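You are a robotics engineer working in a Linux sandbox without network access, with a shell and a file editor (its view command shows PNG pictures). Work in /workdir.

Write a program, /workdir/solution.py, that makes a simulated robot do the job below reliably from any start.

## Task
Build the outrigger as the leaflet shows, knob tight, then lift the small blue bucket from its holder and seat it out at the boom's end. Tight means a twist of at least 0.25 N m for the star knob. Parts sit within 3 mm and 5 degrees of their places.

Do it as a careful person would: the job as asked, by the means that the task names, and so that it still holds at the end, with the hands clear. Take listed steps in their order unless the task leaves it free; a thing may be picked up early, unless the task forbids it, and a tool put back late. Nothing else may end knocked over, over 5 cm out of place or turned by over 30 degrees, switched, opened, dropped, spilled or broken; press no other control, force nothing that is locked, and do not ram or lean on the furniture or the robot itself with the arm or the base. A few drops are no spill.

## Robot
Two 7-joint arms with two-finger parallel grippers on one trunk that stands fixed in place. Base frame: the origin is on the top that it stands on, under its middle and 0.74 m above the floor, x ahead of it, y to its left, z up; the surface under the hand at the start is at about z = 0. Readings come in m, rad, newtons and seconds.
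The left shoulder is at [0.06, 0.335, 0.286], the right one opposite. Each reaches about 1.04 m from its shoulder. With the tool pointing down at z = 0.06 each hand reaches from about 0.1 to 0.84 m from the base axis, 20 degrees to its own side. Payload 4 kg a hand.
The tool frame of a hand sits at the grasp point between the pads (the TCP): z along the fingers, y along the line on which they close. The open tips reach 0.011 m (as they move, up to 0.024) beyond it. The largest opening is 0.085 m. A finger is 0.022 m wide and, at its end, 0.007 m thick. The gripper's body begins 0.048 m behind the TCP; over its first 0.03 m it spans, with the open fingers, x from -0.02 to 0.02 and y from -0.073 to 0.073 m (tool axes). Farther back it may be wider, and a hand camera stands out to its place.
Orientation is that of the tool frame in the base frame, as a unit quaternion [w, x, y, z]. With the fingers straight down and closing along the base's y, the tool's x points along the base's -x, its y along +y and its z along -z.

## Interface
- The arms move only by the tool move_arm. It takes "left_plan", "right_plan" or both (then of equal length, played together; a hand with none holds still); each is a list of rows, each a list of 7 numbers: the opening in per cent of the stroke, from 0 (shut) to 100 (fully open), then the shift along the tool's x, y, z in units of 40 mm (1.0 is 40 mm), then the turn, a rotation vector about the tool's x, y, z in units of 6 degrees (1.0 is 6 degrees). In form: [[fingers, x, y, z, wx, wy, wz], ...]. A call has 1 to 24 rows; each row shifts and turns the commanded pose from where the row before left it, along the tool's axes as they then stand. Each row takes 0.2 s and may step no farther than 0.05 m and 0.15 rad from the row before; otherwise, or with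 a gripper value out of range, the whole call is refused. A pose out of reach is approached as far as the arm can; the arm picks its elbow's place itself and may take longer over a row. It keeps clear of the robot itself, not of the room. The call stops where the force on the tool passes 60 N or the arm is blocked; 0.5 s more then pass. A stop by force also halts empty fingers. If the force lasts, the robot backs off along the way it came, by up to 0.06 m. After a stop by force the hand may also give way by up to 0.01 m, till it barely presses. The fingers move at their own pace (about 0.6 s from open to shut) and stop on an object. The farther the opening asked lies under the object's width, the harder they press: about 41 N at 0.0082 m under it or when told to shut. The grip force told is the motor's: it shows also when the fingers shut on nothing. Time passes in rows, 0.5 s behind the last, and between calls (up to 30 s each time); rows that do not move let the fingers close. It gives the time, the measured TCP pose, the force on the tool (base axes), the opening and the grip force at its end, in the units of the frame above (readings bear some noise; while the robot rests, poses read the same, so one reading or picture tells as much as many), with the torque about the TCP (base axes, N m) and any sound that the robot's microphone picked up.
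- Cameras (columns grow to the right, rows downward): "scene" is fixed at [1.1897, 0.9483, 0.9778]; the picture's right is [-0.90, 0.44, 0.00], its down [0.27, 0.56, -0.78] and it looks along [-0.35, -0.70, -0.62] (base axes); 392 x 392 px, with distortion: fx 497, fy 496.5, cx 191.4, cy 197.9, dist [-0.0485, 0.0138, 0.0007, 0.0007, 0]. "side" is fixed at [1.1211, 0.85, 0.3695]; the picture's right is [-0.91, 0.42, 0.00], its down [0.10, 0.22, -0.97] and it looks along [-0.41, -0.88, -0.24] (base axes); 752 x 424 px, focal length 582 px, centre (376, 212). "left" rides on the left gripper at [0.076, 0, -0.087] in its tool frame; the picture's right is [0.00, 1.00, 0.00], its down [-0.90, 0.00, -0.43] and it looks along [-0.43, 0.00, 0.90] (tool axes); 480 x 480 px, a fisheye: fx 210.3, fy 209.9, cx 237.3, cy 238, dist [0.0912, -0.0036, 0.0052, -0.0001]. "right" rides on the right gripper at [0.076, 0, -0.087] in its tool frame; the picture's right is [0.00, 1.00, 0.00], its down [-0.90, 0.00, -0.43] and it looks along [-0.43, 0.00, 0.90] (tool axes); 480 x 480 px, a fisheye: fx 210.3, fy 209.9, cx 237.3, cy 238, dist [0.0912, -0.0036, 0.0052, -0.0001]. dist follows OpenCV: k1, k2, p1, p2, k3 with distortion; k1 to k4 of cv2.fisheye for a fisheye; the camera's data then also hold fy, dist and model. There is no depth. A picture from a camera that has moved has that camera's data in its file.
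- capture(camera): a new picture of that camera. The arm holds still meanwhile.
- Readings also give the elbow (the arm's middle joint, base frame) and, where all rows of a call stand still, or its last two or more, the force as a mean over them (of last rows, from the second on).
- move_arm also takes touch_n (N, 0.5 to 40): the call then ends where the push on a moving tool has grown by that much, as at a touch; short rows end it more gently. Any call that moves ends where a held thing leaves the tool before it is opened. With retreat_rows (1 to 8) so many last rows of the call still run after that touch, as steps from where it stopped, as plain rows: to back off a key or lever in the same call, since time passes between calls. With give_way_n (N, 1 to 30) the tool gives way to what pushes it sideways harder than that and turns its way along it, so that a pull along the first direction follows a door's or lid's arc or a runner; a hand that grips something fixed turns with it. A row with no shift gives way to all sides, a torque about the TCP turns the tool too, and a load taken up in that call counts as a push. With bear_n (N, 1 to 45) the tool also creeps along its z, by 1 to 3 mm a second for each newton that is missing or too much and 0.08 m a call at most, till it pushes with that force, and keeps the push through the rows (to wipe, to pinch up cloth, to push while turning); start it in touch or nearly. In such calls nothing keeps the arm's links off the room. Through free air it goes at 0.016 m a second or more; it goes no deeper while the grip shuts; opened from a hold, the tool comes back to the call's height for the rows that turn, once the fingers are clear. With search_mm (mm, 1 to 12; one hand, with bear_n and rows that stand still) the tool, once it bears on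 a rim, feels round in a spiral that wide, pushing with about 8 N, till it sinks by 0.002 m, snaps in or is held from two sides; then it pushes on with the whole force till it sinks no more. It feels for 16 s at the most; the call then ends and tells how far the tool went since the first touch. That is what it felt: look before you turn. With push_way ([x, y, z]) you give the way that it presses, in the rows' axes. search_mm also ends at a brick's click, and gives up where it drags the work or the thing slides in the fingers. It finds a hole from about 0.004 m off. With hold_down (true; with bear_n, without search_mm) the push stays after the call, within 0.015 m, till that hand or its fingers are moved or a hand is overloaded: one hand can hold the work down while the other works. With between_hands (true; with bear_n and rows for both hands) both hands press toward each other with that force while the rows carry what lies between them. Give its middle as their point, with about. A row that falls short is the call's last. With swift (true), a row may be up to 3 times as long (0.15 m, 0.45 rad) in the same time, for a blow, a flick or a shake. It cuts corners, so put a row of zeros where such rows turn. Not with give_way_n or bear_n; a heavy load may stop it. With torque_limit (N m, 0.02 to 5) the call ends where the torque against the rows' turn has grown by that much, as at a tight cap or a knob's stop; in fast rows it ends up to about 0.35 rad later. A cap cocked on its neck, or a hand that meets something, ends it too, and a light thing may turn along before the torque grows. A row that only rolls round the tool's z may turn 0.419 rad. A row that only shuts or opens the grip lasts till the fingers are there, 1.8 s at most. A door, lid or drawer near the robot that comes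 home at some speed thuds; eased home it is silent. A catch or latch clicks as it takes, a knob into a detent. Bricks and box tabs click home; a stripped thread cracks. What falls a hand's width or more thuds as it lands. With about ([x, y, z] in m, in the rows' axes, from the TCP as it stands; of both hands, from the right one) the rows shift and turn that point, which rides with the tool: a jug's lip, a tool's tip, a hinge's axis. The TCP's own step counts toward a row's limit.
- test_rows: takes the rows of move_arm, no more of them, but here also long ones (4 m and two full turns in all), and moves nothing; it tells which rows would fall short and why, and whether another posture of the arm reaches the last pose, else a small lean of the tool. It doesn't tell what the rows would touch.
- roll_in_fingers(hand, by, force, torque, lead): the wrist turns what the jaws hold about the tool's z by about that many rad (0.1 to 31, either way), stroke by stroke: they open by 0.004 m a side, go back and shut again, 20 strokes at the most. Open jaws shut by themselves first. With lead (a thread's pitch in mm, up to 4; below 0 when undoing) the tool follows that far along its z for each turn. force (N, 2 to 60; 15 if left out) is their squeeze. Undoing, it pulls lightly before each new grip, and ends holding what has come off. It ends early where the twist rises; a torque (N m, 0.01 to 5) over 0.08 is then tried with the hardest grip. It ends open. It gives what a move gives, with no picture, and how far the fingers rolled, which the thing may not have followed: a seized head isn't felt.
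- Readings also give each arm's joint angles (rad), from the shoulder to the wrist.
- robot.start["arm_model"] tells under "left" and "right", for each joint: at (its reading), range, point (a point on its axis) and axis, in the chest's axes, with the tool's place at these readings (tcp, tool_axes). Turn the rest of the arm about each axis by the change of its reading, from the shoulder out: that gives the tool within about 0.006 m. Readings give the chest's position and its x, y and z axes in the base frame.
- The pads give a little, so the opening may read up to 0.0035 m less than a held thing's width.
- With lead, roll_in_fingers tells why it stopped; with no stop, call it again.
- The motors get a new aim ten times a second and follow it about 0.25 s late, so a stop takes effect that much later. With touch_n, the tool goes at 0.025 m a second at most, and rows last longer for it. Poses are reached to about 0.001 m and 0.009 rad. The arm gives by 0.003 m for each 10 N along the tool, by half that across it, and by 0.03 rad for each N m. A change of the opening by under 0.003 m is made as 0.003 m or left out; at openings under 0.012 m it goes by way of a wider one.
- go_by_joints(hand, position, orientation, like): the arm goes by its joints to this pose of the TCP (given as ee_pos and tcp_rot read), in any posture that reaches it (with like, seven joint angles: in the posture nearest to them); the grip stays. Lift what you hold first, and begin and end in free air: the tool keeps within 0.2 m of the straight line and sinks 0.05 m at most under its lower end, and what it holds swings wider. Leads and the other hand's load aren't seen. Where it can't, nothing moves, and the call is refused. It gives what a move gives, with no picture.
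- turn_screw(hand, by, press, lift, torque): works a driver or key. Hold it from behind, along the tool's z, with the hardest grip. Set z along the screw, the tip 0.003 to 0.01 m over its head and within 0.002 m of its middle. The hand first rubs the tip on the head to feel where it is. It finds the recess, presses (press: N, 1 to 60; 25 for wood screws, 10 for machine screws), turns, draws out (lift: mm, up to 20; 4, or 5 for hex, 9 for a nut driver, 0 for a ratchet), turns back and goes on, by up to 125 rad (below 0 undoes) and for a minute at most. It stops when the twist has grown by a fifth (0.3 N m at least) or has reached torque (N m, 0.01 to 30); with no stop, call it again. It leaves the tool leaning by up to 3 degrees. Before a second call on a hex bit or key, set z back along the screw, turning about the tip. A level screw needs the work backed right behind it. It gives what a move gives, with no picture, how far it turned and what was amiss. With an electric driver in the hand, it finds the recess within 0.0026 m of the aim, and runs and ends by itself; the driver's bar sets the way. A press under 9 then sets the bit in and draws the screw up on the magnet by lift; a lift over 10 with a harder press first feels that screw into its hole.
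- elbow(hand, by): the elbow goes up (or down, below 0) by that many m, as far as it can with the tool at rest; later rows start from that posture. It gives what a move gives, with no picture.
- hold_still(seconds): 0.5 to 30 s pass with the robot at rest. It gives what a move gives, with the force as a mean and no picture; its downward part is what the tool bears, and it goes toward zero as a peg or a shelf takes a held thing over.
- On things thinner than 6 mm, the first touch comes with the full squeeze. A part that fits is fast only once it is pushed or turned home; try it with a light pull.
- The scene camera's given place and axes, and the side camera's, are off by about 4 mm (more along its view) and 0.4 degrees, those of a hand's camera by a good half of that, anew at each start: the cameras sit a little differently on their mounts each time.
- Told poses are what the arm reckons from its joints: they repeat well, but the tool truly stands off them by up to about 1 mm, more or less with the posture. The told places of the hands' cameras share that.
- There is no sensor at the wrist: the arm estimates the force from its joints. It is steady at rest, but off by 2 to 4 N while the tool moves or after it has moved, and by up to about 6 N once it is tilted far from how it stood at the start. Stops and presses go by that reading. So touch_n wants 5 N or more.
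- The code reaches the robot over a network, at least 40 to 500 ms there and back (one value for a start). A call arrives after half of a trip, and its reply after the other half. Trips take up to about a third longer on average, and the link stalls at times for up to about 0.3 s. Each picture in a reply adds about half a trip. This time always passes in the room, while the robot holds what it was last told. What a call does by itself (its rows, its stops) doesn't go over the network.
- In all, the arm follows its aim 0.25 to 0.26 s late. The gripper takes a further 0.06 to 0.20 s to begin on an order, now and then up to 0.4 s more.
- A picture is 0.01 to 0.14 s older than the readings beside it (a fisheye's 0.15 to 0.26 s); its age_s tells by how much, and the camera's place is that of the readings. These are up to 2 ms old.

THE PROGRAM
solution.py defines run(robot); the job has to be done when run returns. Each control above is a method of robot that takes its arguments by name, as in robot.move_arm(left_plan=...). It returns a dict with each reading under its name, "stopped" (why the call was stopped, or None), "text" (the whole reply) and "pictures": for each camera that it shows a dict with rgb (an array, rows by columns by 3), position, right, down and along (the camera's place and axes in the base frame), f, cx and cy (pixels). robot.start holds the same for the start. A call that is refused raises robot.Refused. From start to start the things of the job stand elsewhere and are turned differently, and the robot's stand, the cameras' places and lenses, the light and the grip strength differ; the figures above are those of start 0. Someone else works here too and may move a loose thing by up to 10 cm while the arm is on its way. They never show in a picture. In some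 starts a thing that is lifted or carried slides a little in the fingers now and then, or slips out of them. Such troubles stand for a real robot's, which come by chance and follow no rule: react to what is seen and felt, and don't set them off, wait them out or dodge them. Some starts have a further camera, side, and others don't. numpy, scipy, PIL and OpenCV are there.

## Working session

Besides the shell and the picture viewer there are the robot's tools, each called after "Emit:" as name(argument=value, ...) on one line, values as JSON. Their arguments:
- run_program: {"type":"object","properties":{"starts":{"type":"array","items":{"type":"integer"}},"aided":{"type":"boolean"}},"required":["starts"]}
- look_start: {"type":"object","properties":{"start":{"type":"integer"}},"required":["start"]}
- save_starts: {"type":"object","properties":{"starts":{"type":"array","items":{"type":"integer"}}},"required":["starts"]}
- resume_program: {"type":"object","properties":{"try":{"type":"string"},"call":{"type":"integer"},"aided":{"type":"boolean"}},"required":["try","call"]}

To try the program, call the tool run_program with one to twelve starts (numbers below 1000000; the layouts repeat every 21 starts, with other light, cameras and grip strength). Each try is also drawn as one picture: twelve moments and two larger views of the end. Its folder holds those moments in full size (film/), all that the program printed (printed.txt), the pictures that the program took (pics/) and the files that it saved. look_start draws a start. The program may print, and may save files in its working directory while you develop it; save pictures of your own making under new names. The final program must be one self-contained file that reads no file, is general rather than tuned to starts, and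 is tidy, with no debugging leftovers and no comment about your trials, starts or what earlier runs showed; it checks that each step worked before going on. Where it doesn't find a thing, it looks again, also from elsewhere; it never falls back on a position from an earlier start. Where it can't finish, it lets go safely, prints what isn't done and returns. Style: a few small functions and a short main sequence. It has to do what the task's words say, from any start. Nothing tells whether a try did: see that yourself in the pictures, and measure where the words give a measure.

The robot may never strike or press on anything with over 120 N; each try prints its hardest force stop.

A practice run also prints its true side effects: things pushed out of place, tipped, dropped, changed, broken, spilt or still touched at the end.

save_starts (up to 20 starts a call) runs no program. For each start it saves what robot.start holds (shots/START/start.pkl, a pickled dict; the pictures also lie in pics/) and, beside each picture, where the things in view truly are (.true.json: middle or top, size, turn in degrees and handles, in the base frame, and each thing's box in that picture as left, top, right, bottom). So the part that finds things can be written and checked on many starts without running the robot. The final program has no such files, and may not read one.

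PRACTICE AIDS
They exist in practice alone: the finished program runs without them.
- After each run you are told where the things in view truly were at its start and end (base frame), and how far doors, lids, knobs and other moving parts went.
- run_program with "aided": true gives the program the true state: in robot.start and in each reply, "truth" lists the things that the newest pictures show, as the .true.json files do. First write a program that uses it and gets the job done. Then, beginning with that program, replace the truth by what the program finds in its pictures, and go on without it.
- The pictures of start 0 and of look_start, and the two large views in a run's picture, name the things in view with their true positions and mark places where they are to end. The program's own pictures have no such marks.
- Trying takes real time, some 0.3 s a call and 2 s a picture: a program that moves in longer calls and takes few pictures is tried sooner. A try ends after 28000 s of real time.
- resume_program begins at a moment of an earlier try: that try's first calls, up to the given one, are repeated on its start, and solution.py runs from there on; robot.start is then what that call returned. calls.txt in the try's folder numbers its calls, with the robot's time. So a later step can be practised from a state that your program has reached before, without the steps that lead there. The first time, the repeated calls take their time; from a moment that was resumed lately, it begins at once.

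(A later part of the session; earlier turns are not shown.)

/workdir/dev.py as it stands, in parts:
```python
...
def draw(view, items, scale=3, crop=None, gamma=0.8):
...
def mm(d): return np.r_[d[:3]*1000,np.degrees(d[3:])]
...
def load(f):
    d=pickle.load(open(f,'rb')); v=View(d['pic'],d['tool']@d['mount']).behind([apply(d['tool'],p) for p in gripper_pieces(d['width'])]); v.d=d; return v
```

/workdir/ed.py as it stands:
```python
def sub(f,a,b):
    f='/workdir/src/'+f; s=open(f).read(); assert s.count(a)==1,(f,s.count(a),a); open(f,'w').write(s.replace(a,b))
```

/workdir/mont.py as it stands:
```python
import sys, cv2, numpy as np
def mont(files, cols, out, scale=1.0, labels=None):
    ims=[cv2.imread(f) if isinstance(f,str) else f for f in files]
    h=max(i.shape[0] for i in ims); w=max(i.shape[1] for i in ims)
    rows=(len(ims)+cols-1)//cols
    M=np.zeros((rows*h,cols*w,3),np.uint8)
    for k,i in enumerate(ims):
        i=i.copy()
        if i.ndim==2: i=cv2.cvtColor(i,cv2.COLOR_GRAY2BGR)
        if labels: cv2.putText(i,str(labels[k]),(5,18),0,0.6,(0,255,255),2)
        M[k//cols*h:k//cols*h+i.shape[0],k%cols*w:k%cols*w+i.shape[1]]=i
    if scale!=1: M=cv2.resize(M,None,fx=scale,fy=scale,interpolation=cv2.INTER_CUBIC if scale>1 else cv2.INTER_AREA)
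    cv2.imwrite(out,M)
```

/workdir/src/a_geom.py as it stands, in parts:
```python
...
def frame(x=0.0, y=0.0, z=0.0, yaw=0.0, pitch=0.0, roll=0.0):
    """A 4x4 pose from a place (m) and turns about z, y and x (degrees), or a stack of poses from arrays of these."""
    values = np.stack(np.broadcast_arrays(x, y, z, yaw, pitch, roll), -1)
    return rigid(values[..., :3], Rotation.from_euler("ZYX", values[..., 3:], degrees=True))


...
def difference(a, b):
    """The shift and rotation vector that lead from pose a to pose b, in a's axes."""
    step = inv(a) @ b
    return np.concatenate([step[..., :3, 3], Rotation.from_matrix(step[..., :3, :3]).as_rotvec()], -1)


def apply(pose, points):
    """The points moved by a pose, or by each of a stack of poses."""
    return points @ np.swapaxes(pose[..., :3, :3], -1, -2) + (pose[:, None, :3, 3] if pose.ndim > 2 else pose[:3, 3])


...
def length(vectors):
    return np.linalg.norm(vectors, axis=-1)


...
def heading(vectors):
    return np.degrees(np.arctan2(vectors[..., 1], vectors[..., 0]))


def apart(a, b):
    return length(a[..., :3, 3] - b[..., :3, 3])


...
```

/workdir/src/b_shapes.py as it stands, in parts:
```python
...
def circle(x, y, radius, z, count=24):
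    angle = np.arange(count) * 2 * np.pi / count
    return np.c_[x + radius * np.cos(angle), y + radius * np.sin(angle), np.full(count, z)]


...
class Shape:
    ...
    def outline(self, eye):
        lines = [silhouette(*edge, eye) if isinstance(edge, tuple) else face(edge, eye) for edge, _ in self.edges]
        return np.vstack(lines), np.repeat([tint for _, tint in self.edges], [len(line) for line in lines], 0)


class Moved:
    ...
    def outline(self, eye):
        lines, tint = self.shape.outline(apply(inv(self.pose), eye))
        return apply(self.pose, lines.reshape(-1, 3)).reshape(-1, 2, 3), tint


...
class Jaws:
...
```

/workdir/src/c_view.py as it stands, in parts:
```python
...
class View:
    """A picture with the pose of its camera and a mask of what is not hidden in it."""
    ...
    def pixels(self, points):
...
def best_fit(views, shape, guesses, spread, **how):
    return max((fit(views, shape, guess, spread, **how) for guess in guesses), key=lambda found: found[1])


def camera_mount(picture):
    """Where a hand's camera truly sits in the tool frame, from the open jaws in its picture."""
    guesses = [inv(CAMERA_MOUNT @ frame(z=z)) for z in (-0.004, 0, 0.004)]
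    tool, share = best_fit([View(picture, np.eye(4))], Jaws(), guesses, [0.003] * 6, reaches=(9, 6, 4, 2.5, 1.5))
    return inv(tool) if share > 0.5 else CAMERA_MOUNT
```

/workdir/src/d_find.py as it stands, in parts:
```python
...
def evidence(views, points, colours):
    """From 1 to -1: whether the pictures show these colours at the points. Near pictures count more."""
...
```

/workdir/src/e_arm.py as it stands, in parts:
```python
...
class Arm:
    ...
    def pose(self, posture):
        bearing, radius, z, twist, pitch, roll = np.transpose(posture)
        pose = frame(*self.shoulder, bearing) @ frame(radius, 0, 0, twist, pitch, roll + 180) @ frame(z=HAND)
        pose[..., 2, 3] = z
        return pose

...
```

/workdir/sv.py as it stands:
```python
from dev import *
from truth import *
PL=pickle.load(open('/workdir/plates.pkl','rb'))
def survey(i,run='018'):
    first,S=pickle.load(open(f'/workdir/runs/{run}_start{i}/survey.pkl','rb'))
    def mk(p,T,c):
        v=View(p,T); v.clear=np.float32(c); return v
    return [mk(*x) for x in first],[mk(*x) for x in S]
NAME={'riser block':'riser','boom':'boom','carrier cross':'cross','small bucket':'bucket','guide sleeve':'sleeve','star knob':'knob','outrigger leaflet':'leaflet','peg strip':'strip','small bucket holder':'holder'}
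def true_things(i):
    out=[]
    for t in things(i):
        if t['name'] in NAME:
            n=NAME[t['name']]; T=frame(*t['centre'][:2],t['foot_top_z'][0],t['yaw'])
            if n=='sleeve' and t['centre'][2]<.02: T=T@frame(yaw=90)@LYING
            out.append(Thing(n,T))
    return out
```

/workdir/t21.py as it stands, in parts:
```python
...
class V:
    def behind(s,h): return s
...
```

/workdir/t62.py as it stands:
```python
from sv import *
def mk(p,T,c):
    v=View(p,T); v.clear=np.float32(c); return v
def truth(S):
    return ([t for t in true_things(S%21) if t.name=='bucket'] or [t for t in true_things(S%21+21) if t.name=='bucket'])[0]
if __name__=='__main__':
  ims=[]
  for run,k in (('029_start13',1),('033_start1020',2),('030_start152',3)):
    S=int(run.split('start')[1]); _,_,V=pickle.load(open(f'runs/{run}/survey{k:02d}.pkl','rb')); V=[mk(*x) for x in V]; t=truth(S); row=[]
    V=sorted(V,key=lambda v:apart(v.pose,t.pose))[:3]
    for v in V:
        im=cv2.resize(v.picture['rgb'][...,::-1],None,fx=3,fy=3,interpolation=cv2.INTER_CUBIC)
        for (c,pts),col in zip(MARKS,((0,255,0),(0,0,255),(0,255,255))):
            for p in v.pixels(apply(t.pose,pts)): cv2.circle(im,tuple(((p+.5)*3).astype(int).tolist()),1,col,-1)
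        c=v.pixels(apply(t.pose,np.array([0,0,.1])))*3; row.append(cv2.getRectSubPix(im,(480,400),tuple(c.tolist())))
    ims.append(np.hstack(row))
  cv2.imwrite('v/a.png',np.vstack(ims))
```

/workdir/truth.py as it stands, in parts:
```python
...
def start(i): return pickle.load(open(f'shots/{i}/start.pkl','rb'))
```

View /workdir/runs/038_start1021/film.png

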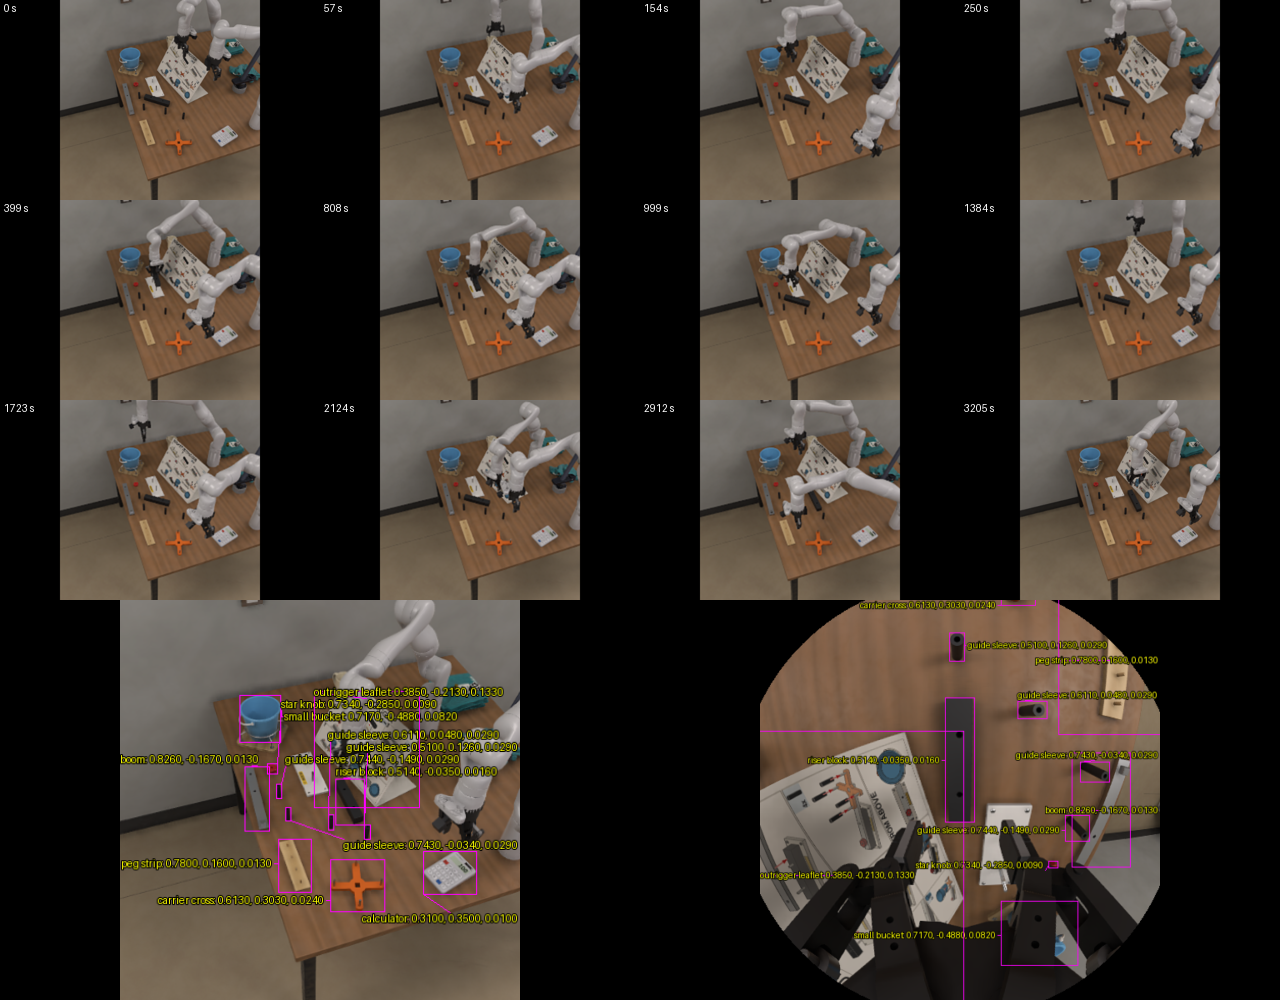

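```bash
cd /workdir && cat dev.py; ls runs/038_start1021 | head -20; ls runs/038_start1021/pics | head; grep "^survey" runs/038_start1021/log.txt | cut -c1-400 | head -4
```

```text
import pickle, sys, time, glob, os, collections
for f in sorted(glob.glob('/workdir/src/[a-z]_*.py')): exec(compile(open(f).read(), f, 'exec'))
np.set_printoptions(precision=2,suppress=True,linewidth=200)
sys.path.insert(0,'/workdir')
from mont import mont
def draw(view, items, scale=3, crop=None, gamma=0.8):
    im=(255*(view.picture['rgb'][...,::-1]/255.)**gamma).astype(np.uint8)
    im=im.copy(); edge=cv2.morphologyEx((view.clear>0).astype(np.uint8),cv2.MORPH_GRADIENT,np.ones((2,2)))>0
    im[edge]=(im[edge]*0.5+[100,0,100]).astype(np.uint8)
    im=cv2.resize(im,None,fx=scale,fy=scale,interpolation=cv2.INTER_CUBIC)
    for shape,pose in items:
        if isinstance(shape,str): shape=SHAPES[shape]
        pts=shape.outline(apply(inv(pose),view.pose[:3,3]))[0].mean(1) if shape.edges else shape.skin
        for p in view.pixels(apply(pose,pts)):
            cv2.circle(im,tuple(np.round(((p+.5)*scale-.5)*8).clip(-1e5,1e5).astype(int).tolist()),8 if scale>1 else 2,(0,255,0),-1,cv2.LINE_AA,3)
    if crop: im=im[crop[1]*scale:crop[3]*scale,crop[0]*scale:crop[2]*scale]
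    return im
def mm(d): return np.r_[d[:3]*1000,np.degrees(d[3:])]
def P(T): return mm(difference(np.eye(4),T))
def load(f):
    d=pickle.load(open(f,'rb')); v=View(d['pic'],d['tool']@d['mount']).behind([apply(d['tool'],p) for p in gripper_pieces(d['width'])]); v.d=d; return v
calls.txt
fallen108.pkl
fallen109.pkl
fallen122.pkl
fallen123.pkl
fallen138.pkl
fallen139.pkl
fallen141.pkl
fallen142.pkl
fallen182.pkl
fallen183.pkl
fallen195.pkl
fallen196.pkl
fallen212.pkl
fallen213.pkl
fallen22.pkl
fallen223.pkl
fallen224.pkl
fallen23.pkl
fallen232.pkl
000_left.json
000_left.png
000_right.json
000_right.png
000_scene.json
000_scene.png
000_side.json
000_side.png
004_right.json
004_right.png
survey 11 views; plate [ 605.65 -221.99    0.03   -0.      0.     90.3 ]; plate* [0, 0, 0, 0]; strip [381, -177, 0, 0]; cross [525, -11, 0, -17]; knob [-65, -132, 0, -80]; boom [52, -228, 0, -3]; riser [148, -33, 0, 50]; sleeve [350, 90, 0, -90]; sleeve [187, -143, 0, -90]; sleeve [270, -11, 0, -90]; sleeve [71, -143, 0, -91] [143.5s]
survey 11 views; plate [ 604.29 -221.81    0.04   -0.      0.     89.96]; plate* [0, 0, 0, 0]; leaflet [10, 218, 0, 13]; strip [382, -175, 0, 0]; cross [525, -8, 0, -17]; knob [-65, -133, 0, -80]; boom [53, -228, 0, -3]; riser [147, -34, 8, -130]; sleeve [349, 91, 0, -90]; sleeve [72, -144, 0, -89]; sleeve [188, -143, 0, -89]; sleeve [270, -11, 0, -89] [163.9s]
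survey 11 views; plate [ 605.26 -222.1     0.05   -0.      0.     91.39]; plate* [0, 0, 0, 0]; leaflet [16, 218, 0, 12]; strip [405, -184, 0, -1]; cross [525, -20, 0, -18]; knob [-68, -131, 0, -84]; boom [48, -228, 0, -5]; riser [145, -35, 9, 50]; sleeve [352, 83, 0, -91]; sleeve [184, -147, 0, -90]; sleeve [69, -145, 0, -91]; sleeve [270, -17, 0, -90] [161.4s]
survey 11 views; plate [ 607.   -221.85    0.08   -0.      0.     91.65]; plate* [0, 0, 0, 0]; leaflet [17, 221, 0, 11]; strip [376, -184, 0, -2]; cross [525, -21, 0, -19]; knob [-69, -129, 0, -82]; boom [46, -227, 0, -5]; riser [148, -36, 9, 50]; sleeve [352, 84, 0, -92]; sleeve [270, -16, 0, -91]; sleeve [183, -146, 0, -92]; sleeve [68, -143, 0, -92] [142.8s]
```

Emit:
save_starts(starts=[1021])

```text
shots/1021: start.pkl, pics/000_scene.true.json, pics/000_right.true.json, pics/000_left.true.json, pics/000_side.true.json
```

```bash
cd /workdir && cat > t70.py <<'EOF'
from dev import *
ims=[]
for S in sys.argv[1:]:
    st=pickle.load(open(f'shots/{S}/start.pkl','rb'))
    for side in ('left','right'):
        pic=st['pictures'][side]
        v=View(pic,np.eye(4))
        for z in (-0.004,0,0.004):
            tool,share=fit([v],Jaws(),inv(CAMERA_MOUNT@frame(z=z)),[0.003]*6,reaches=(9,6,4,2.5,1.5))
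            print(S,side,z,round(share,2),mm(difference(CAMERA_MOUNT,inv(tool))))
        m=camera_mount(pic)
        a=Arm.__new__(Arm)
        tool=frame(*st[side+'_ee_pos']); tool[:3,:3]=Rotation.from_quat(np.roll(st[side+'_tcp_rot'],-1)).as_matrix()
        print(' told',mm(difference(CAMERA_MOUNT,inv(tool)@View(pic).pose)),pic['f'],pic['cx'],pic['cy'])
        ims.append(draw(View(pic,m),[(Jaws(),np.eye(4))] if 0 else [],2))
        im=ims[-1]
        for p in View(pic,m).pixels(Jaws().outline(0)[0].mean(1)): cv2.circle(im,tuple(((p+.5)*2).astype(int).tolist()),1,(0,255,0),-1)
cv2.imwrite('v/a.jpg',np.hstack(ims[:2]))
EOF
python3 t70.py 1021
```

```text
1021 left -0.004 0.84 [-1.59 -1.   -1.5  -0.04  0.19  0.2 ]
1021 left 0 0.84 [-1.59 -1.   -1.5  -0.03  0.19  0.2 ]
1021 left 0.004 0.84 [-1.58 -0.99 -1.5  -0.03  0.19  0.2 ]
 told [-1.2   0.33  0.93 -0.1  -0.05 -0.07] 210.3 237.3 238.0
1021 right -0.004 0.22 [ 2.58  0.4  -3.32 -0.02 -0.04  0.22]
1021 right 0 0.26 [ 1.63 -3.75  0.82 -0.12 -0.09 -0.22]
1021 right 0.004 0.37 [-2.31  1.61  6.92  0.18 -0.09  0.08]
 told [ 0.67 -0.65 -0.97 -0.13 -0.04 -0.08] 210.3 237.3 238.0
```

View /workdir/v/a.jpg

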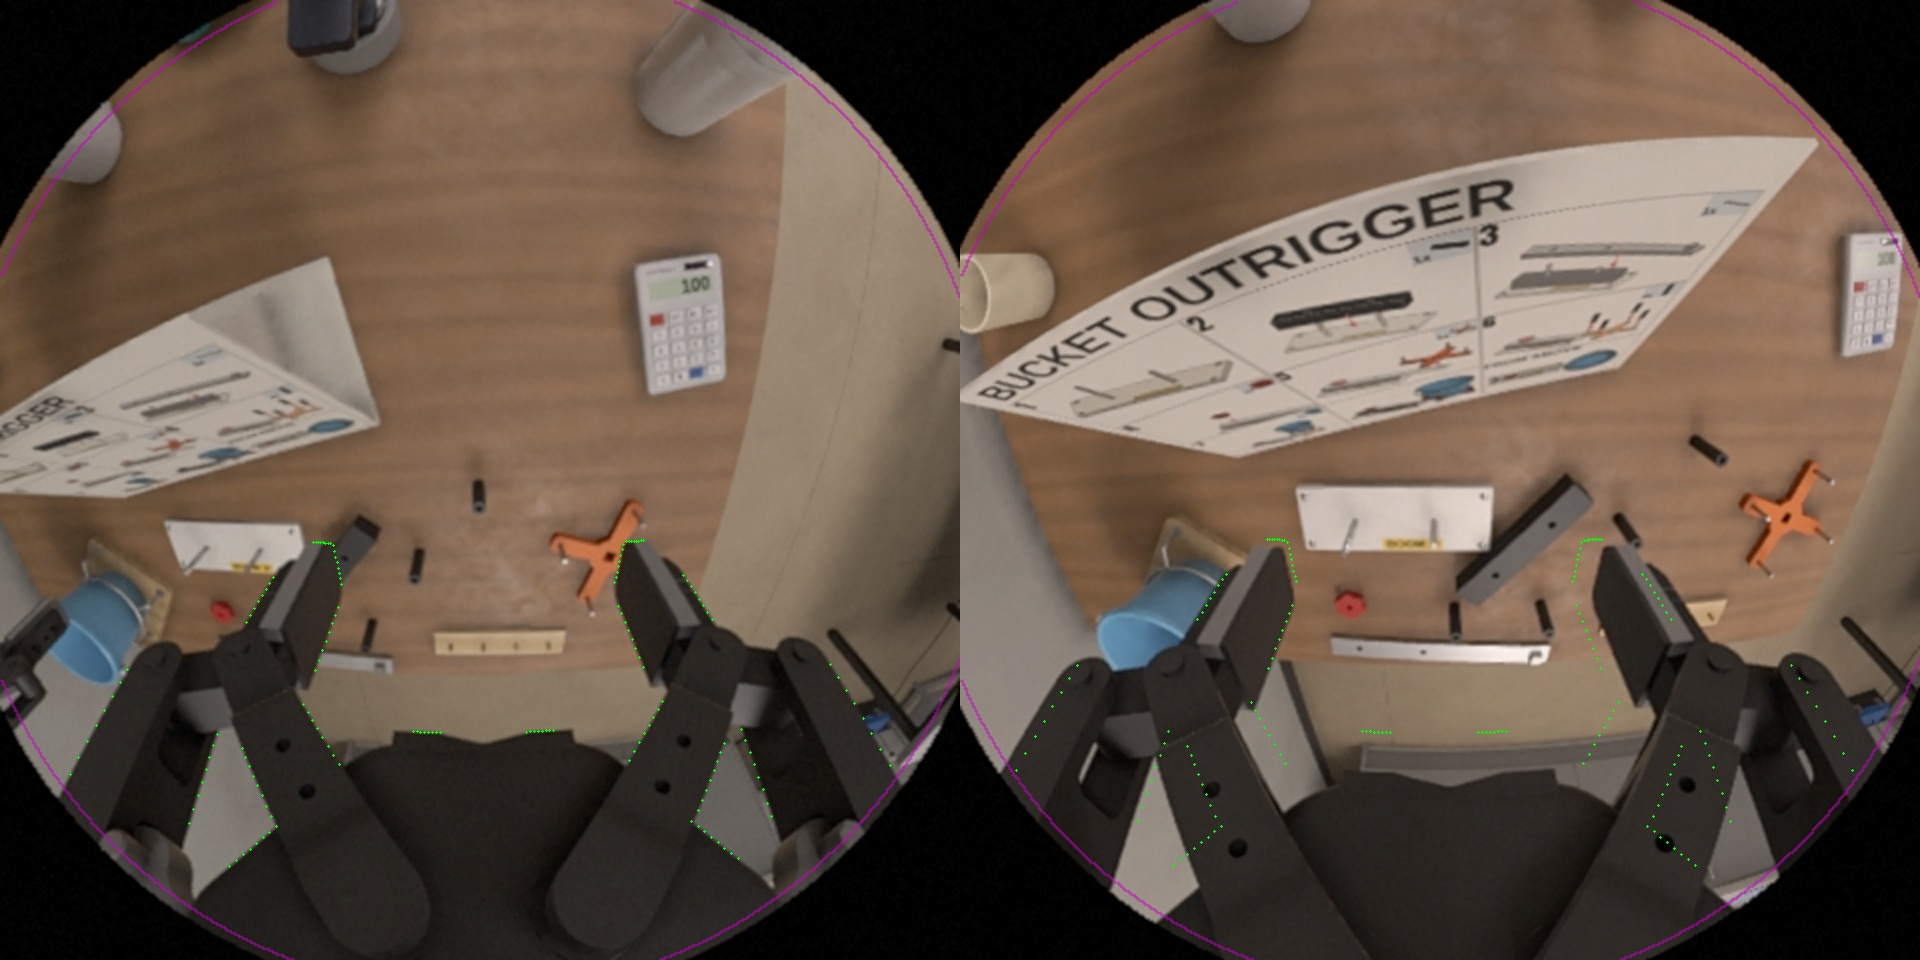

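```bash
cd /workdir && ls shots | wc -l && cat > t71.py <<'EOF'
from dev import *
res=[]
for d in sorted(glob.glob('shots/*')):
    st=pickle.load(open(f'{d}/start.pkl','rb'))
    for side in ('left','right'):
        pic=st['pictures'][side]; v=View(pic,np.eye(4))
        t=time.time()
        old=best_fit([v],Jaws(),[inv(CAMERA_MOUNT@frame(z=z)) for z in (-0.004,0,0.004)],[0.003]*6,reaches=(9,6,4,2.5,1.5))
        gs=[inv(CAMERA_MOUNT@frame(x,y,z)) for x in (-0.004,0,0.004) for y in (-0.004,0,0.004) for z in np.arange(-3,4)*0.004]
        fits=[fit([v],Jaws(),g,[0.003]*6,reaches=(9,6,4,2.5,1.5)) for g in gs]
        new=max(fits,key=lambda f:f[1]); n=sum(f[1]>new[1]-0.1 for f in fits)
        e=mm(difference(CAMERA_MOUNT,inv(new[0]))); res.append([*e,new[1],old[1],n,time.time()-t])
        if old[1]<0.7 or n<6 or length(mm(difference(inv(old[0]),inv(new[0])))[:3])>0.2: print(d,side,'old',round(old[1],2),'new',round(new[1],2),n,e,mm(difference(inv(old[0]),inv(new[0]))))
res=np.array(res); print(res.mean(0),res.std(0),res.min(0),res.max(0),sep='\n')
EOF
timeout 570 python3 t71.py
```

```text
103
shots/1021 right old 0.37 new 0.81 11 [-1.8  -0.21 10.12  0.05 -0.31  0.17] [ 0.51 -1.81  3.2  -0.13 -0.23  0.08]
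[-0.08  0.15  0.43  0.01 -0.    0.01  0.85  0.85 33.96  0.73]
[1.3  1.26 2.82 0.11 0.13 0.12 0.03 0.04 5.69 0.04]
[-3.75 -3.58 -6.73 -0.39 -0.33 -0.25  0.77  0.37 11.    0.66]
[ 3.11  2.99 10.12  0.3   0.32  0.39  0.9   0.9  46.    0.99]
```

```bash
cd /workdir && cat > v/edit70.py <<'EOF'
from ed import sub
sub('c_view.py','''    guesses = [inv(CAMERA_MOUNT @ frame(z=z)) for z in (-0.004, 0, 0.004)]
''','''    guesses = [inv(CAMERA_MOUNT @ frame(x, y, z)) for x in (-0.004, 0, 0.004) for y in (-0.004, 0, 0.004) for z in np.arange(-3, 4) * 0.004]
''')
EOF
cat ed.py; PYTHONPATH=. python3 v/edit70.py; grep -n "bucket" runs/038_start2031/log.txt | cut -c1-420; tail -22 runs/038_start2031/log.txt | cut -c1-220
```

```text
def sub(f,a,b):
    f='/workdir/src/'+f; s=open(f).read(); assert s.count(a)==1,(f,s.count(a),a); open(f,'w').write(s.replace(a,b))
16:survey 5 views; plate [ 330.37 -155.41   -0.03   -0.      0.     -0.02]; plate* [0, 0, 0, 0]; leaflet [135, 254, 0, 16]; bucket [-222, -25, 14, -2]; holder [-222, -25, 0, -2]; strip [379, -174, 0, 0]; cross [506, 40, 0, 7]; knob [35, -78, 0, 38]; boom [66, -222, 0, 1]; riser [213, -8, 0, 88]; sleeve [340, 32, 0, 0]; sleeve [348, -55, 0, -1]; sleeve [106, -103, 0, 0]; sleeve [390, -233, 0, -1] [61.9s]
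191:plan_step bucket left cost 0.2 pick [-82.28   0.39   0.15  80.16   0.    -8.5 ] place [-37.41   0.6    0.2   37.39   0.    -8.5 ] [0.0s]
196:refit[41] bucket share 0.90 moved [ 0.3  1.3 -0.  -0.   0.   0.1] at [-221.8  -24.1   14.     0.    -0.    -2. ] ERR [ 1.6  1.6 -0. ]
201:hold[42] bucket moved [-1.3  2.7 -3.5  0.6  0.2 -0.5] w 10.0 ERR [ 0.9  0.2 -0.5]
204:hold[43] bucket moved [ 0.3  0.1 -0.1 -0.1 -0.1  0.1] w 10.0 ERR [ 0.1 -0.3 -0.7]
211:refit[45] bucket share 0.87 moved [ 0.8  1.5 -0.  -0.   0.  -0.3] at [206.5   2.3  70.   -0.    0.   -0.8] ERR [ 0.9  1.8 -0. ]
212:fit_part === bucket DONE [206.5   2.3  70.   -0.    0.   -0.8] [47.2s]
  #169 t562 move_arm {'right_plan': 16} p[ 585.6 -532.2  350.1] F[ 0.8  0.1 -0.4] w33.5  
  #170 t566 move_arm {'right_plan': 15} p[ 336.2 -807.5  381.6] F[ 0.2 -0.1  0.5] w33.5  
  #171 t570 move_arm {'left_plan': 17} p[ 341.4 -149.9  261. ] F[-0.4 -0.6  0.3] w42.8  
  #172 t573 move_arm {'left_plan': 16} p[ 111.  -104.6  195.6] F[-0.8 -0.5  1.3] w42.8  
refit[41] bucket share 0.90 moved [ 0.3  1.3 -0.  -0.   0.   0.1] at [-221.8  -24.1   14.     0.    -0.    -2. ] ERR [ 1.6  1.6 -0. ]
  #174 t576 move_arm {'left_plan': 7} p[ 111.8 -103.2  170.4] F[-1.   0.   1.6] w42.8  
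  #175 t578 move_arm {'left_plan': 7, 'touch_n': 10} p[ 111.1 -103.8  145.6] F[-0.5 -0.8  3.1] w42.8  
  #176 t580 move_arm {'left_plan': 4} p[ 111.4 -104.   145.9] F[-0.6 -2.   4.2] w10.0  
  #177 t583 move_arm {'left_plan': 10} p[ 111.6 -104.4  205.4] F[-0.4 -0.4 -1.2] w10.0  
hold[42] bucket moved [-1.3  2.7 -3.5  0.6  0.2 -0.5] w 10.0 ERR [ 0.9  0.2 -0.5]
  #179 t587 move_arm {'left_plan': 15} p[323.8 -30.4 279. ] F[-1.4  0.2 -0.6] w10.0  
  #180 t591 move_arm {'left_plan': 15} p[535.3 -81.7 287.8] F[ 0.1 -0.2 -0.6] w10.0  
hold[43] bucket moved [ 0.3  0.1 -0.1 -0.1 -0.1  0.1] w 10.0 ERR [ 0.1 -0.3 -0.7]
refit[44] cross share 0.83 moved [ 0.4 -0.5  0.  -0.   0.  -0.5] at [205.7   0.8  56.   -0.   -0.   90.1] ERR [ 0.1  0.3 -0. ]
  #182 t594 move_arm {'left_plan': 7, 'touch_n': 12} p[536.5 -81.2 267.7] F[ 1.2 -0.2 -0.5] w10.0  
  #183 t597 move_arm {'left_plan': 10, 'touch_n': 8} p[536.6 -80.5 204. ] F[-2.1  0.2 -0.1] w10.0  
  #184 t599 move_arm {'left_plan': 4} p[536.7 -80.6 203.7] F[-2.3 -0.2 -0.1] w42.8  
  #185 t601 move_arm {'left_plan': 7} p[536.4 -80.4 228. ] F[-1.4  0.5  1.6] w42.8  
  #186 t604 move_arm {'left_plan': 8} p[536.  -80.6 258.6] F[-2.1 -0.5  1. ] w42.8  
refit[45] bucket share 0.87 moved [ 0.8  1.5 -0.  -0.   0.  -0.3] at [206.5   2.3  70.   -0.    0.   -0.8] ERR [ 0.9  1.8 -0. ]
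fit_part === bucket DONE [206.5   2.3  70.   -0.    0.   -0.8] [47.2s]
END calls 187 t 604 wall 555
```

```bash
cd /workdir && head -18 runs/038_start2031/log.txt | cut -c1-200; ls runs/038_start2031/pics | head -40; cat pic.py; ls t6*.py; cat t63.py
```

```text
find_plate [ 330.33 -153.58   -0.01   -0.      0.     -0.19] [2.1s]
  #1 t5 move_arm {'right_plan': 14} p[ 219.2 -817.5  359.5] F[0.8 0.4 0.9] w85.3  
  #2 t8 move_arm {'right_plan': 13} p[ -82.2 -861.1  380. ] F[ 0.9  0.7 -0.7] w85.3  
  #3 t12 move_arm {'left_plan': 13} p[ 229.8 -134.4  319.9] F[ 0.4 -0.6 -0.4] w85.3  
  #5 t16 move_arm {'left_plan': 16} p[ 337.2 -191.7  319.9] F[-1.4  0.8  1.8] w85.3  
  #7 t20 move_arm {'left_plan': 13} p[313.7  75.3 339.8] F[ 1.1 -0.4  0.7] w85.3  
  #8 t24 move_arm {'right_plan': 18} p[ 442.7 -679.7  347.8] F[-0.8 -0.8 -0.1] w85.3  
  #9 t28 move_arm {'right_plan': 18} p[ 540.8 -229.1  319.6] F[ 0.9 -1.6 -0.3] w85.3  
  #11 t31 move_arm {'right_plan': 10} p[ 677.6 -185.3  320.5] F[-1.2 -1.  -1. ] w85.3  
  #13 t35 move_arm {'left_plan': 14} p[420.1 329.6 340.4] F[ 0.4 -2.3  1.2] w85.3  
  #14 t38 move_arm {'right_plan': 14} p[424.5 -57.6 320. ] F[ 1.  -0.3 -0.4] w85.3  
  #16 t45 move_arm {'right_plan': 17} p[ 513.9 -565.1  354.5] F[0.6 0.7 1.5] w85.3  
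  #17 t50 move_arm {'right_plan': 17} p[ 202.9 -861.6  380.1] F[ 0.8  0.8 -0.2] w85.3  
  #18 t53 move_arm {'left_plan': 13} p[372.9  68.7 325.7] F[ 1.2 -1.3  0. ] w85.3  
  #19 t56 move_arm {'left_plan': 13} p[214.  -85.4 314.8] F[ 0.3 -0.6  1.4] w85.3  
survey 5 views; plate [ 330.37 -155.41   -0.03   -0.      0.     -0.02]; plate* [0, 0, 0, 0]; leaflet [135, 254, 0, 16]; bucket [-222, -25, 14, -2]; holder [-222, -25, 0, -2]; strip [379, -174, 0, 0];
plan_step riser left cost 0.2 pick [-45.6    0.69   0.03 -46.17  -0.    -0.  ] place [-60.88   0.56   0.04  60.86   0.    -0.  ] [0.1s]
  #21 t64 move_arm {'left_plan': 18} p[ 542.5 -163.8   79.7] F[0.3 0.4 0.1] w54.5  
000_left.json
000_left.png
000_right.json
000_right.png
000_scene.json
000_scene.png
000_side.json
000_side.png
006_left.json
006_left.png
008_left.json
008_left.png
014_right.json
014_right.png
016_right.json
016_right.png
020_right.json
020_right.png
027_left.json
027_left.png
030_left.json
030_left.png
036_left.json
036_left.png
040_left.json
040_left.png
048_left.json
048_left.png
054_right.json
054_right.png
060_right.json
060_right.png
064_right.json
064_right.png
087_left.json
087_left.png
090_left.json
090_left.png
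096_left.json
096_left.png
import json,glob,sys,numpy as np,cv2
def nth(d,call):
    n=sum(1 for l in open(d+'/calls.txt').read().split('\n')[:call] if l.endswith('capture'))
    fs=sorted((f for f in glob.glob(d+'/pics/*.png') if not f.split('/')[-1].startswith('000')),key=lambda f:int(f.split('/')[-1].split('_')[0]))
    return fs[n-1]
if __name__=='__main__':
    ims=[]
    for a in sys.argv[1:]:
        d,c=a.split(':'); f=nth('runs/'+d,int(c)); print(f); ims.append(cv2.resize(cv2.imread(f)[130:370,120:360],(360,360),interpolation=cv2.INTER_CUBIC))
    cv2.imwrite('v/a.png',np.hstack(ims))
t6.py
t60.py
t61.py
t62.py
t63.py
from t62 import *
fs=[f for f in sorted(glob.glob('runs/0[23]*/survey0[1-3].pkl')) if int(f[5:8])>=28][int(sys.argv[1])::2]
out=[]
for f in fs:
    S=int(f.split('start')[1].split('/')[0]); _,_,V=pickle.load(open(f,'rb')); V=[mk(*x) for x in V]; t=truth(S)
    if not V: continue
    b=Thing('bucket',t.pose)
    if b.refit(V)<.7: continue
    b.pose=frame(*b.pose[:3,3])@frame(yaw=heading(t.pose[:3,0])); poses=b.pose@turns(360); r=[S]
    M=[v.behind([apply(b.pose,circle(0,0,0.079,0.135))]) for v in V]
    E=lambda W,pts,c='pale':evidence(W,apply(poses,pts),c).mean(1)
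    old=sum(E(V,p,c) for c,p in MARKS)
    arc=E(M,HANDLE[:181:2]); ends=E(M,HANDLE[[0,1,2,178,179,180]]); past=E(M,HANDLE[[-4,-3,-2,182,183,184]]); other=E(M,HANDLE[186:355:2])
    ends2=E(M,HANDLE[[0,1,2,3,4,176,177,178,179,180]]); past2=E(M,HANDLE[[-6,-5,-4,-3,-2,182,183,184,185,186]])
    arcV=E(V,HANDLE[:181:2])
    hinge=E(V,HANDLE[[-1,181]]); blue=E(V,HANDLE[[-4,184]],'blue'); pastV=E(V,HANDLE[[-4,184]]); endV=E(V,HANDLE[[0,1,179,180]])
    for sc in (old,old+arc,old+2*arc,2*arc+hinge+blue,2*arc+hinge-pastV,2*arc+endV-pastV,2*arc+arcV+endV-pastV,3*arc+arcV+(endV+hinge)/2+(blue-pastV)/2): r.append((sc.argmax()+180)%360-180)
    out.append(r)
np.save(f'v/pl{sys.argv[1]}.npy',np.array(out))
```

```bash
cd /workdir && cat t62.py; python3 - <<'EOF'
import cv2,numpy as np
d='runs/038_start2031/pics/'
import glob
fs=sorted(glob.glob(d+'*.png'),key=lambda f:int(f.split('/')[-1].split('_')[0]))
print(fs[-5:])
ims=[cv2.resize(cv2.imread(f),(720,720),interpolation=cv2.INTER_CUBIC) for f in [d+'006_left.png',d+'027_left.png',fs[-4],fs[-1]]]
cv2.imwrite('v/a.jpg',np.vstack([np.hstack(ims[:2]),np.hstack(ims[2:])]))
EOF
```

```text
from sv import *
def mk(p,T,c):
    v=View(p,T); v.clear=np.float32(c); return v
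def truth(S):
    return ([t for t in true_things(S%21) if t.name=='bucket'] or [t for t in true_things(S%21+21) if t.name=='bucket'])[0]
if __name__=='__main__':
  ims=[]
  for run,k in (('029_start13',1),('033_start1020',2),('030_start152',3)):
    S=int(run.split('start')[1]); _,_,V=pickle.load(open(f'runs/{run}/survey{k:02d}.pkl','rb')); V=[mk(*x) for x in V]; t=truth(S); row=[]
    V=sorted(V,key=lambda v:apart(v.pose,t.pose))[:3]
    for v in V:
        im=cv2.resize(v.picture['rgb'][...,::-1],None,fx=3,fy=3,interpolation=cv2.INTER_CUBIC)
        for (c,pts),col in zip(MARKS,((0,255,0),(0,0,255),(0,255,255))):
            for p in v.pixels(apply(t.pose,pts)): cv2.circle(im,tuple(((p+.5)*3).astype(int).tolist()),1,col,-1)
        c=v.pixels(apply(t.pose,np.array([0,0,.1])))*3; row.append(cv2.getRectSubPix(im,(480,400),tuple(c.tolist())))
    ims.append(np.hstack(row))
  cv2.imwrite('v/a.png',np.vstack(ims))
['runs/038_start2031/pics/202_right.png', 'runs/038_start2031/pics/208_left.png', 'runs/038_start2031/pics/213_left.png', 'runs/038_start2031/pics/216_left.png', 'runs/038_start2031/pics/223_left.png']
```

View /workdir/v/a.jpg

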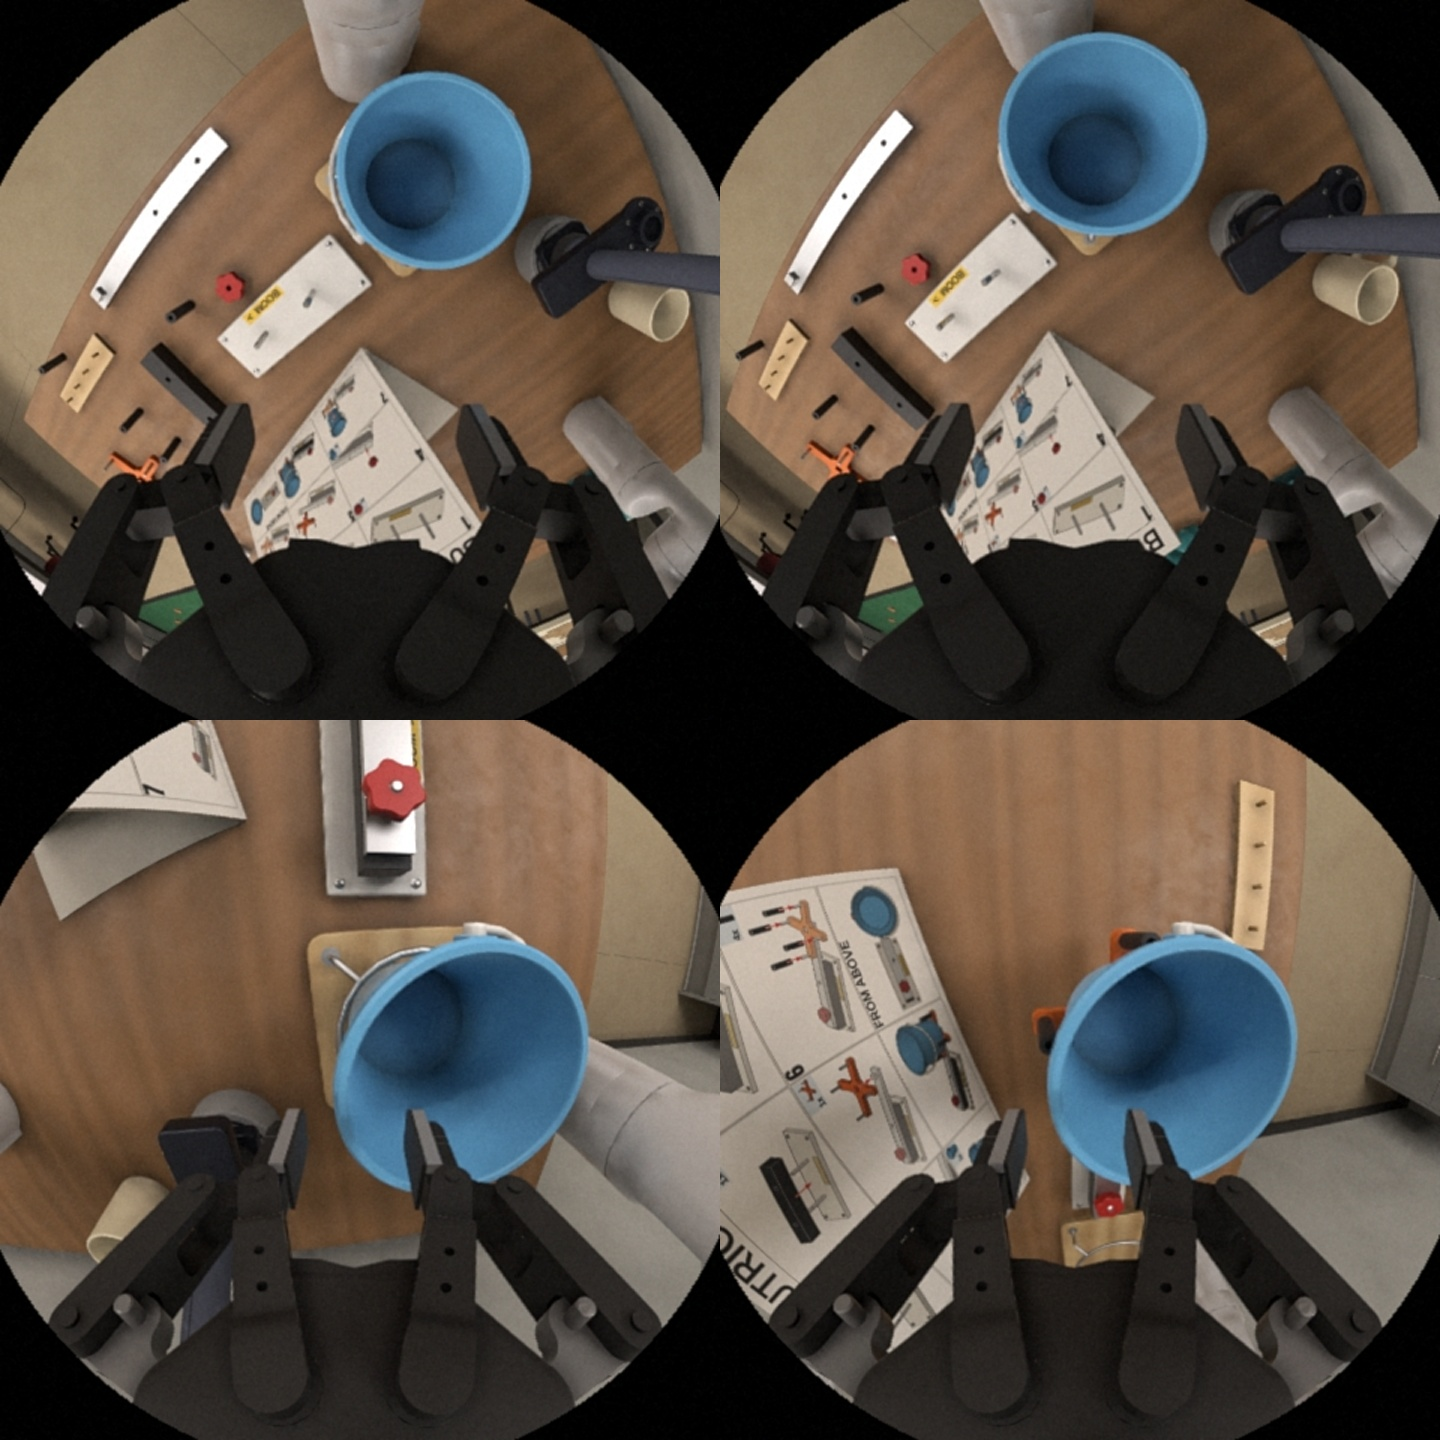

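```bash
cd /workdir && cat > t72.py <<'EOF'
from t62 import *
out=[]; ims=[]
for f in sorted(glob.glob('runs/0[23]*/fit*_bucket.jpg')):
    if 'hold' in f or 'fallen' in f or int(f[5:8])<27: continue
    g=f.replace('_bucket.jpg','.pkl')
    if not os.path.exists(g): continue
    S=int(f.split('start')[1].split('/')[0]); p,T,c,name,before,pose=pickle.load(open(g,'rb')); t=truth(S)
    if apart(pose,t.pose)>0.01 or T[2,3]>0.32: continue
    v=mk(p,T,c); err0=(heading(pose[:3,0])-heading(t.pose[:3,0])+180)%360-180
    b=frame(*pose[:3,3])@frame(yaw=heading(t.pose[:3,0])); ys=np.arange(-12,12.1,0.5); poses=b@frame(yaw=ys)
    M=[v.behind([apply(b,circle(0,0,0.079,0.135))])]
    E=lambda W,pts,c='pale':evidence(W,apply(poses,pts),c).mean(1)
    old=sum(E([v],p,c) for c,p in MARKS)+E(M,HANDLE[:181])
    out.append((S,err0,ys[old.argmax()]))
    im=cv2.resize(v.picture['rgb'][...,::-1],None,fx=4,fy=4,interpolation=cv2.INTER_CUBIC)
    for (c,pts),col in zip(MARKS,((0,255,0),(0,0,255),(0,255,255))):
        for p in v.pixels(apply(b,pts)): cv2.circle(im,tuple(((p+.5)*4).astype(int).tolist()),1,col,-1)
    hs=apply(b,HANDLE[[0,180]]); px=v.pixels(hs); c=px[px[:,1].argmin()]*4
    im=cv2.getRectSubPix(im,(260,180),tuple(c.tolist())); cv2.putText(im,f'{S} {err0:.0f} {out[-1][2]}',(5,15),0,.5,(0,255,255)); ims.append(im)
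out=np.array(out); print(out.T.round(1))
ims=ims[-42:]; ims+=[ims[0]*0]*(-len(ims)%6)
cv2.imwrite('v/a.jpg',np.vstack([np.hstack(ims[i:i+6]) for i in range(0,len(ims),6)]))
EOF
python3 t72.py
```

```text
[[  11.    12.    13.    14.     9.    10.    13.    16.    18.   233.   233.   238.   246.  1008.  1010.  1012.  1013.  1017.  1018.  1020.  1026.  1027.  1011.  1014.  1015.  1025.  1026.  1028.
  2023.  2031.  2036.  2057.  2061. ]
 [  -0.4   -3.7  171.7   -1.1    0.1   -1.5  173.2   -1.7   -1.7   -0.8   -0.4   -0.5    0.4   -0.6   -0.2   -0.3    0.9   -0.2   -1.5   -5.3   -0.1   -1.7   -0.1   -1.2   -1.9   -1.    -0.4   -1.6
    -1.1   -4.1   -1.9   -0.7   -2. ]
 [   0.    -2.    -3.    -5.    -3.5    7.5   -2.    -3.5   -3.5   -3.5    8.5   -2.5   -1.5   -3.5   -1.5   -5.5   -2.5   -3.     4.5   -2.5   -1.    -2.5    2.    -2.5   -2.5   -4.    -0.5    0.
    -3.    -2.5   -2.5   -2.5   -1. ]]
```

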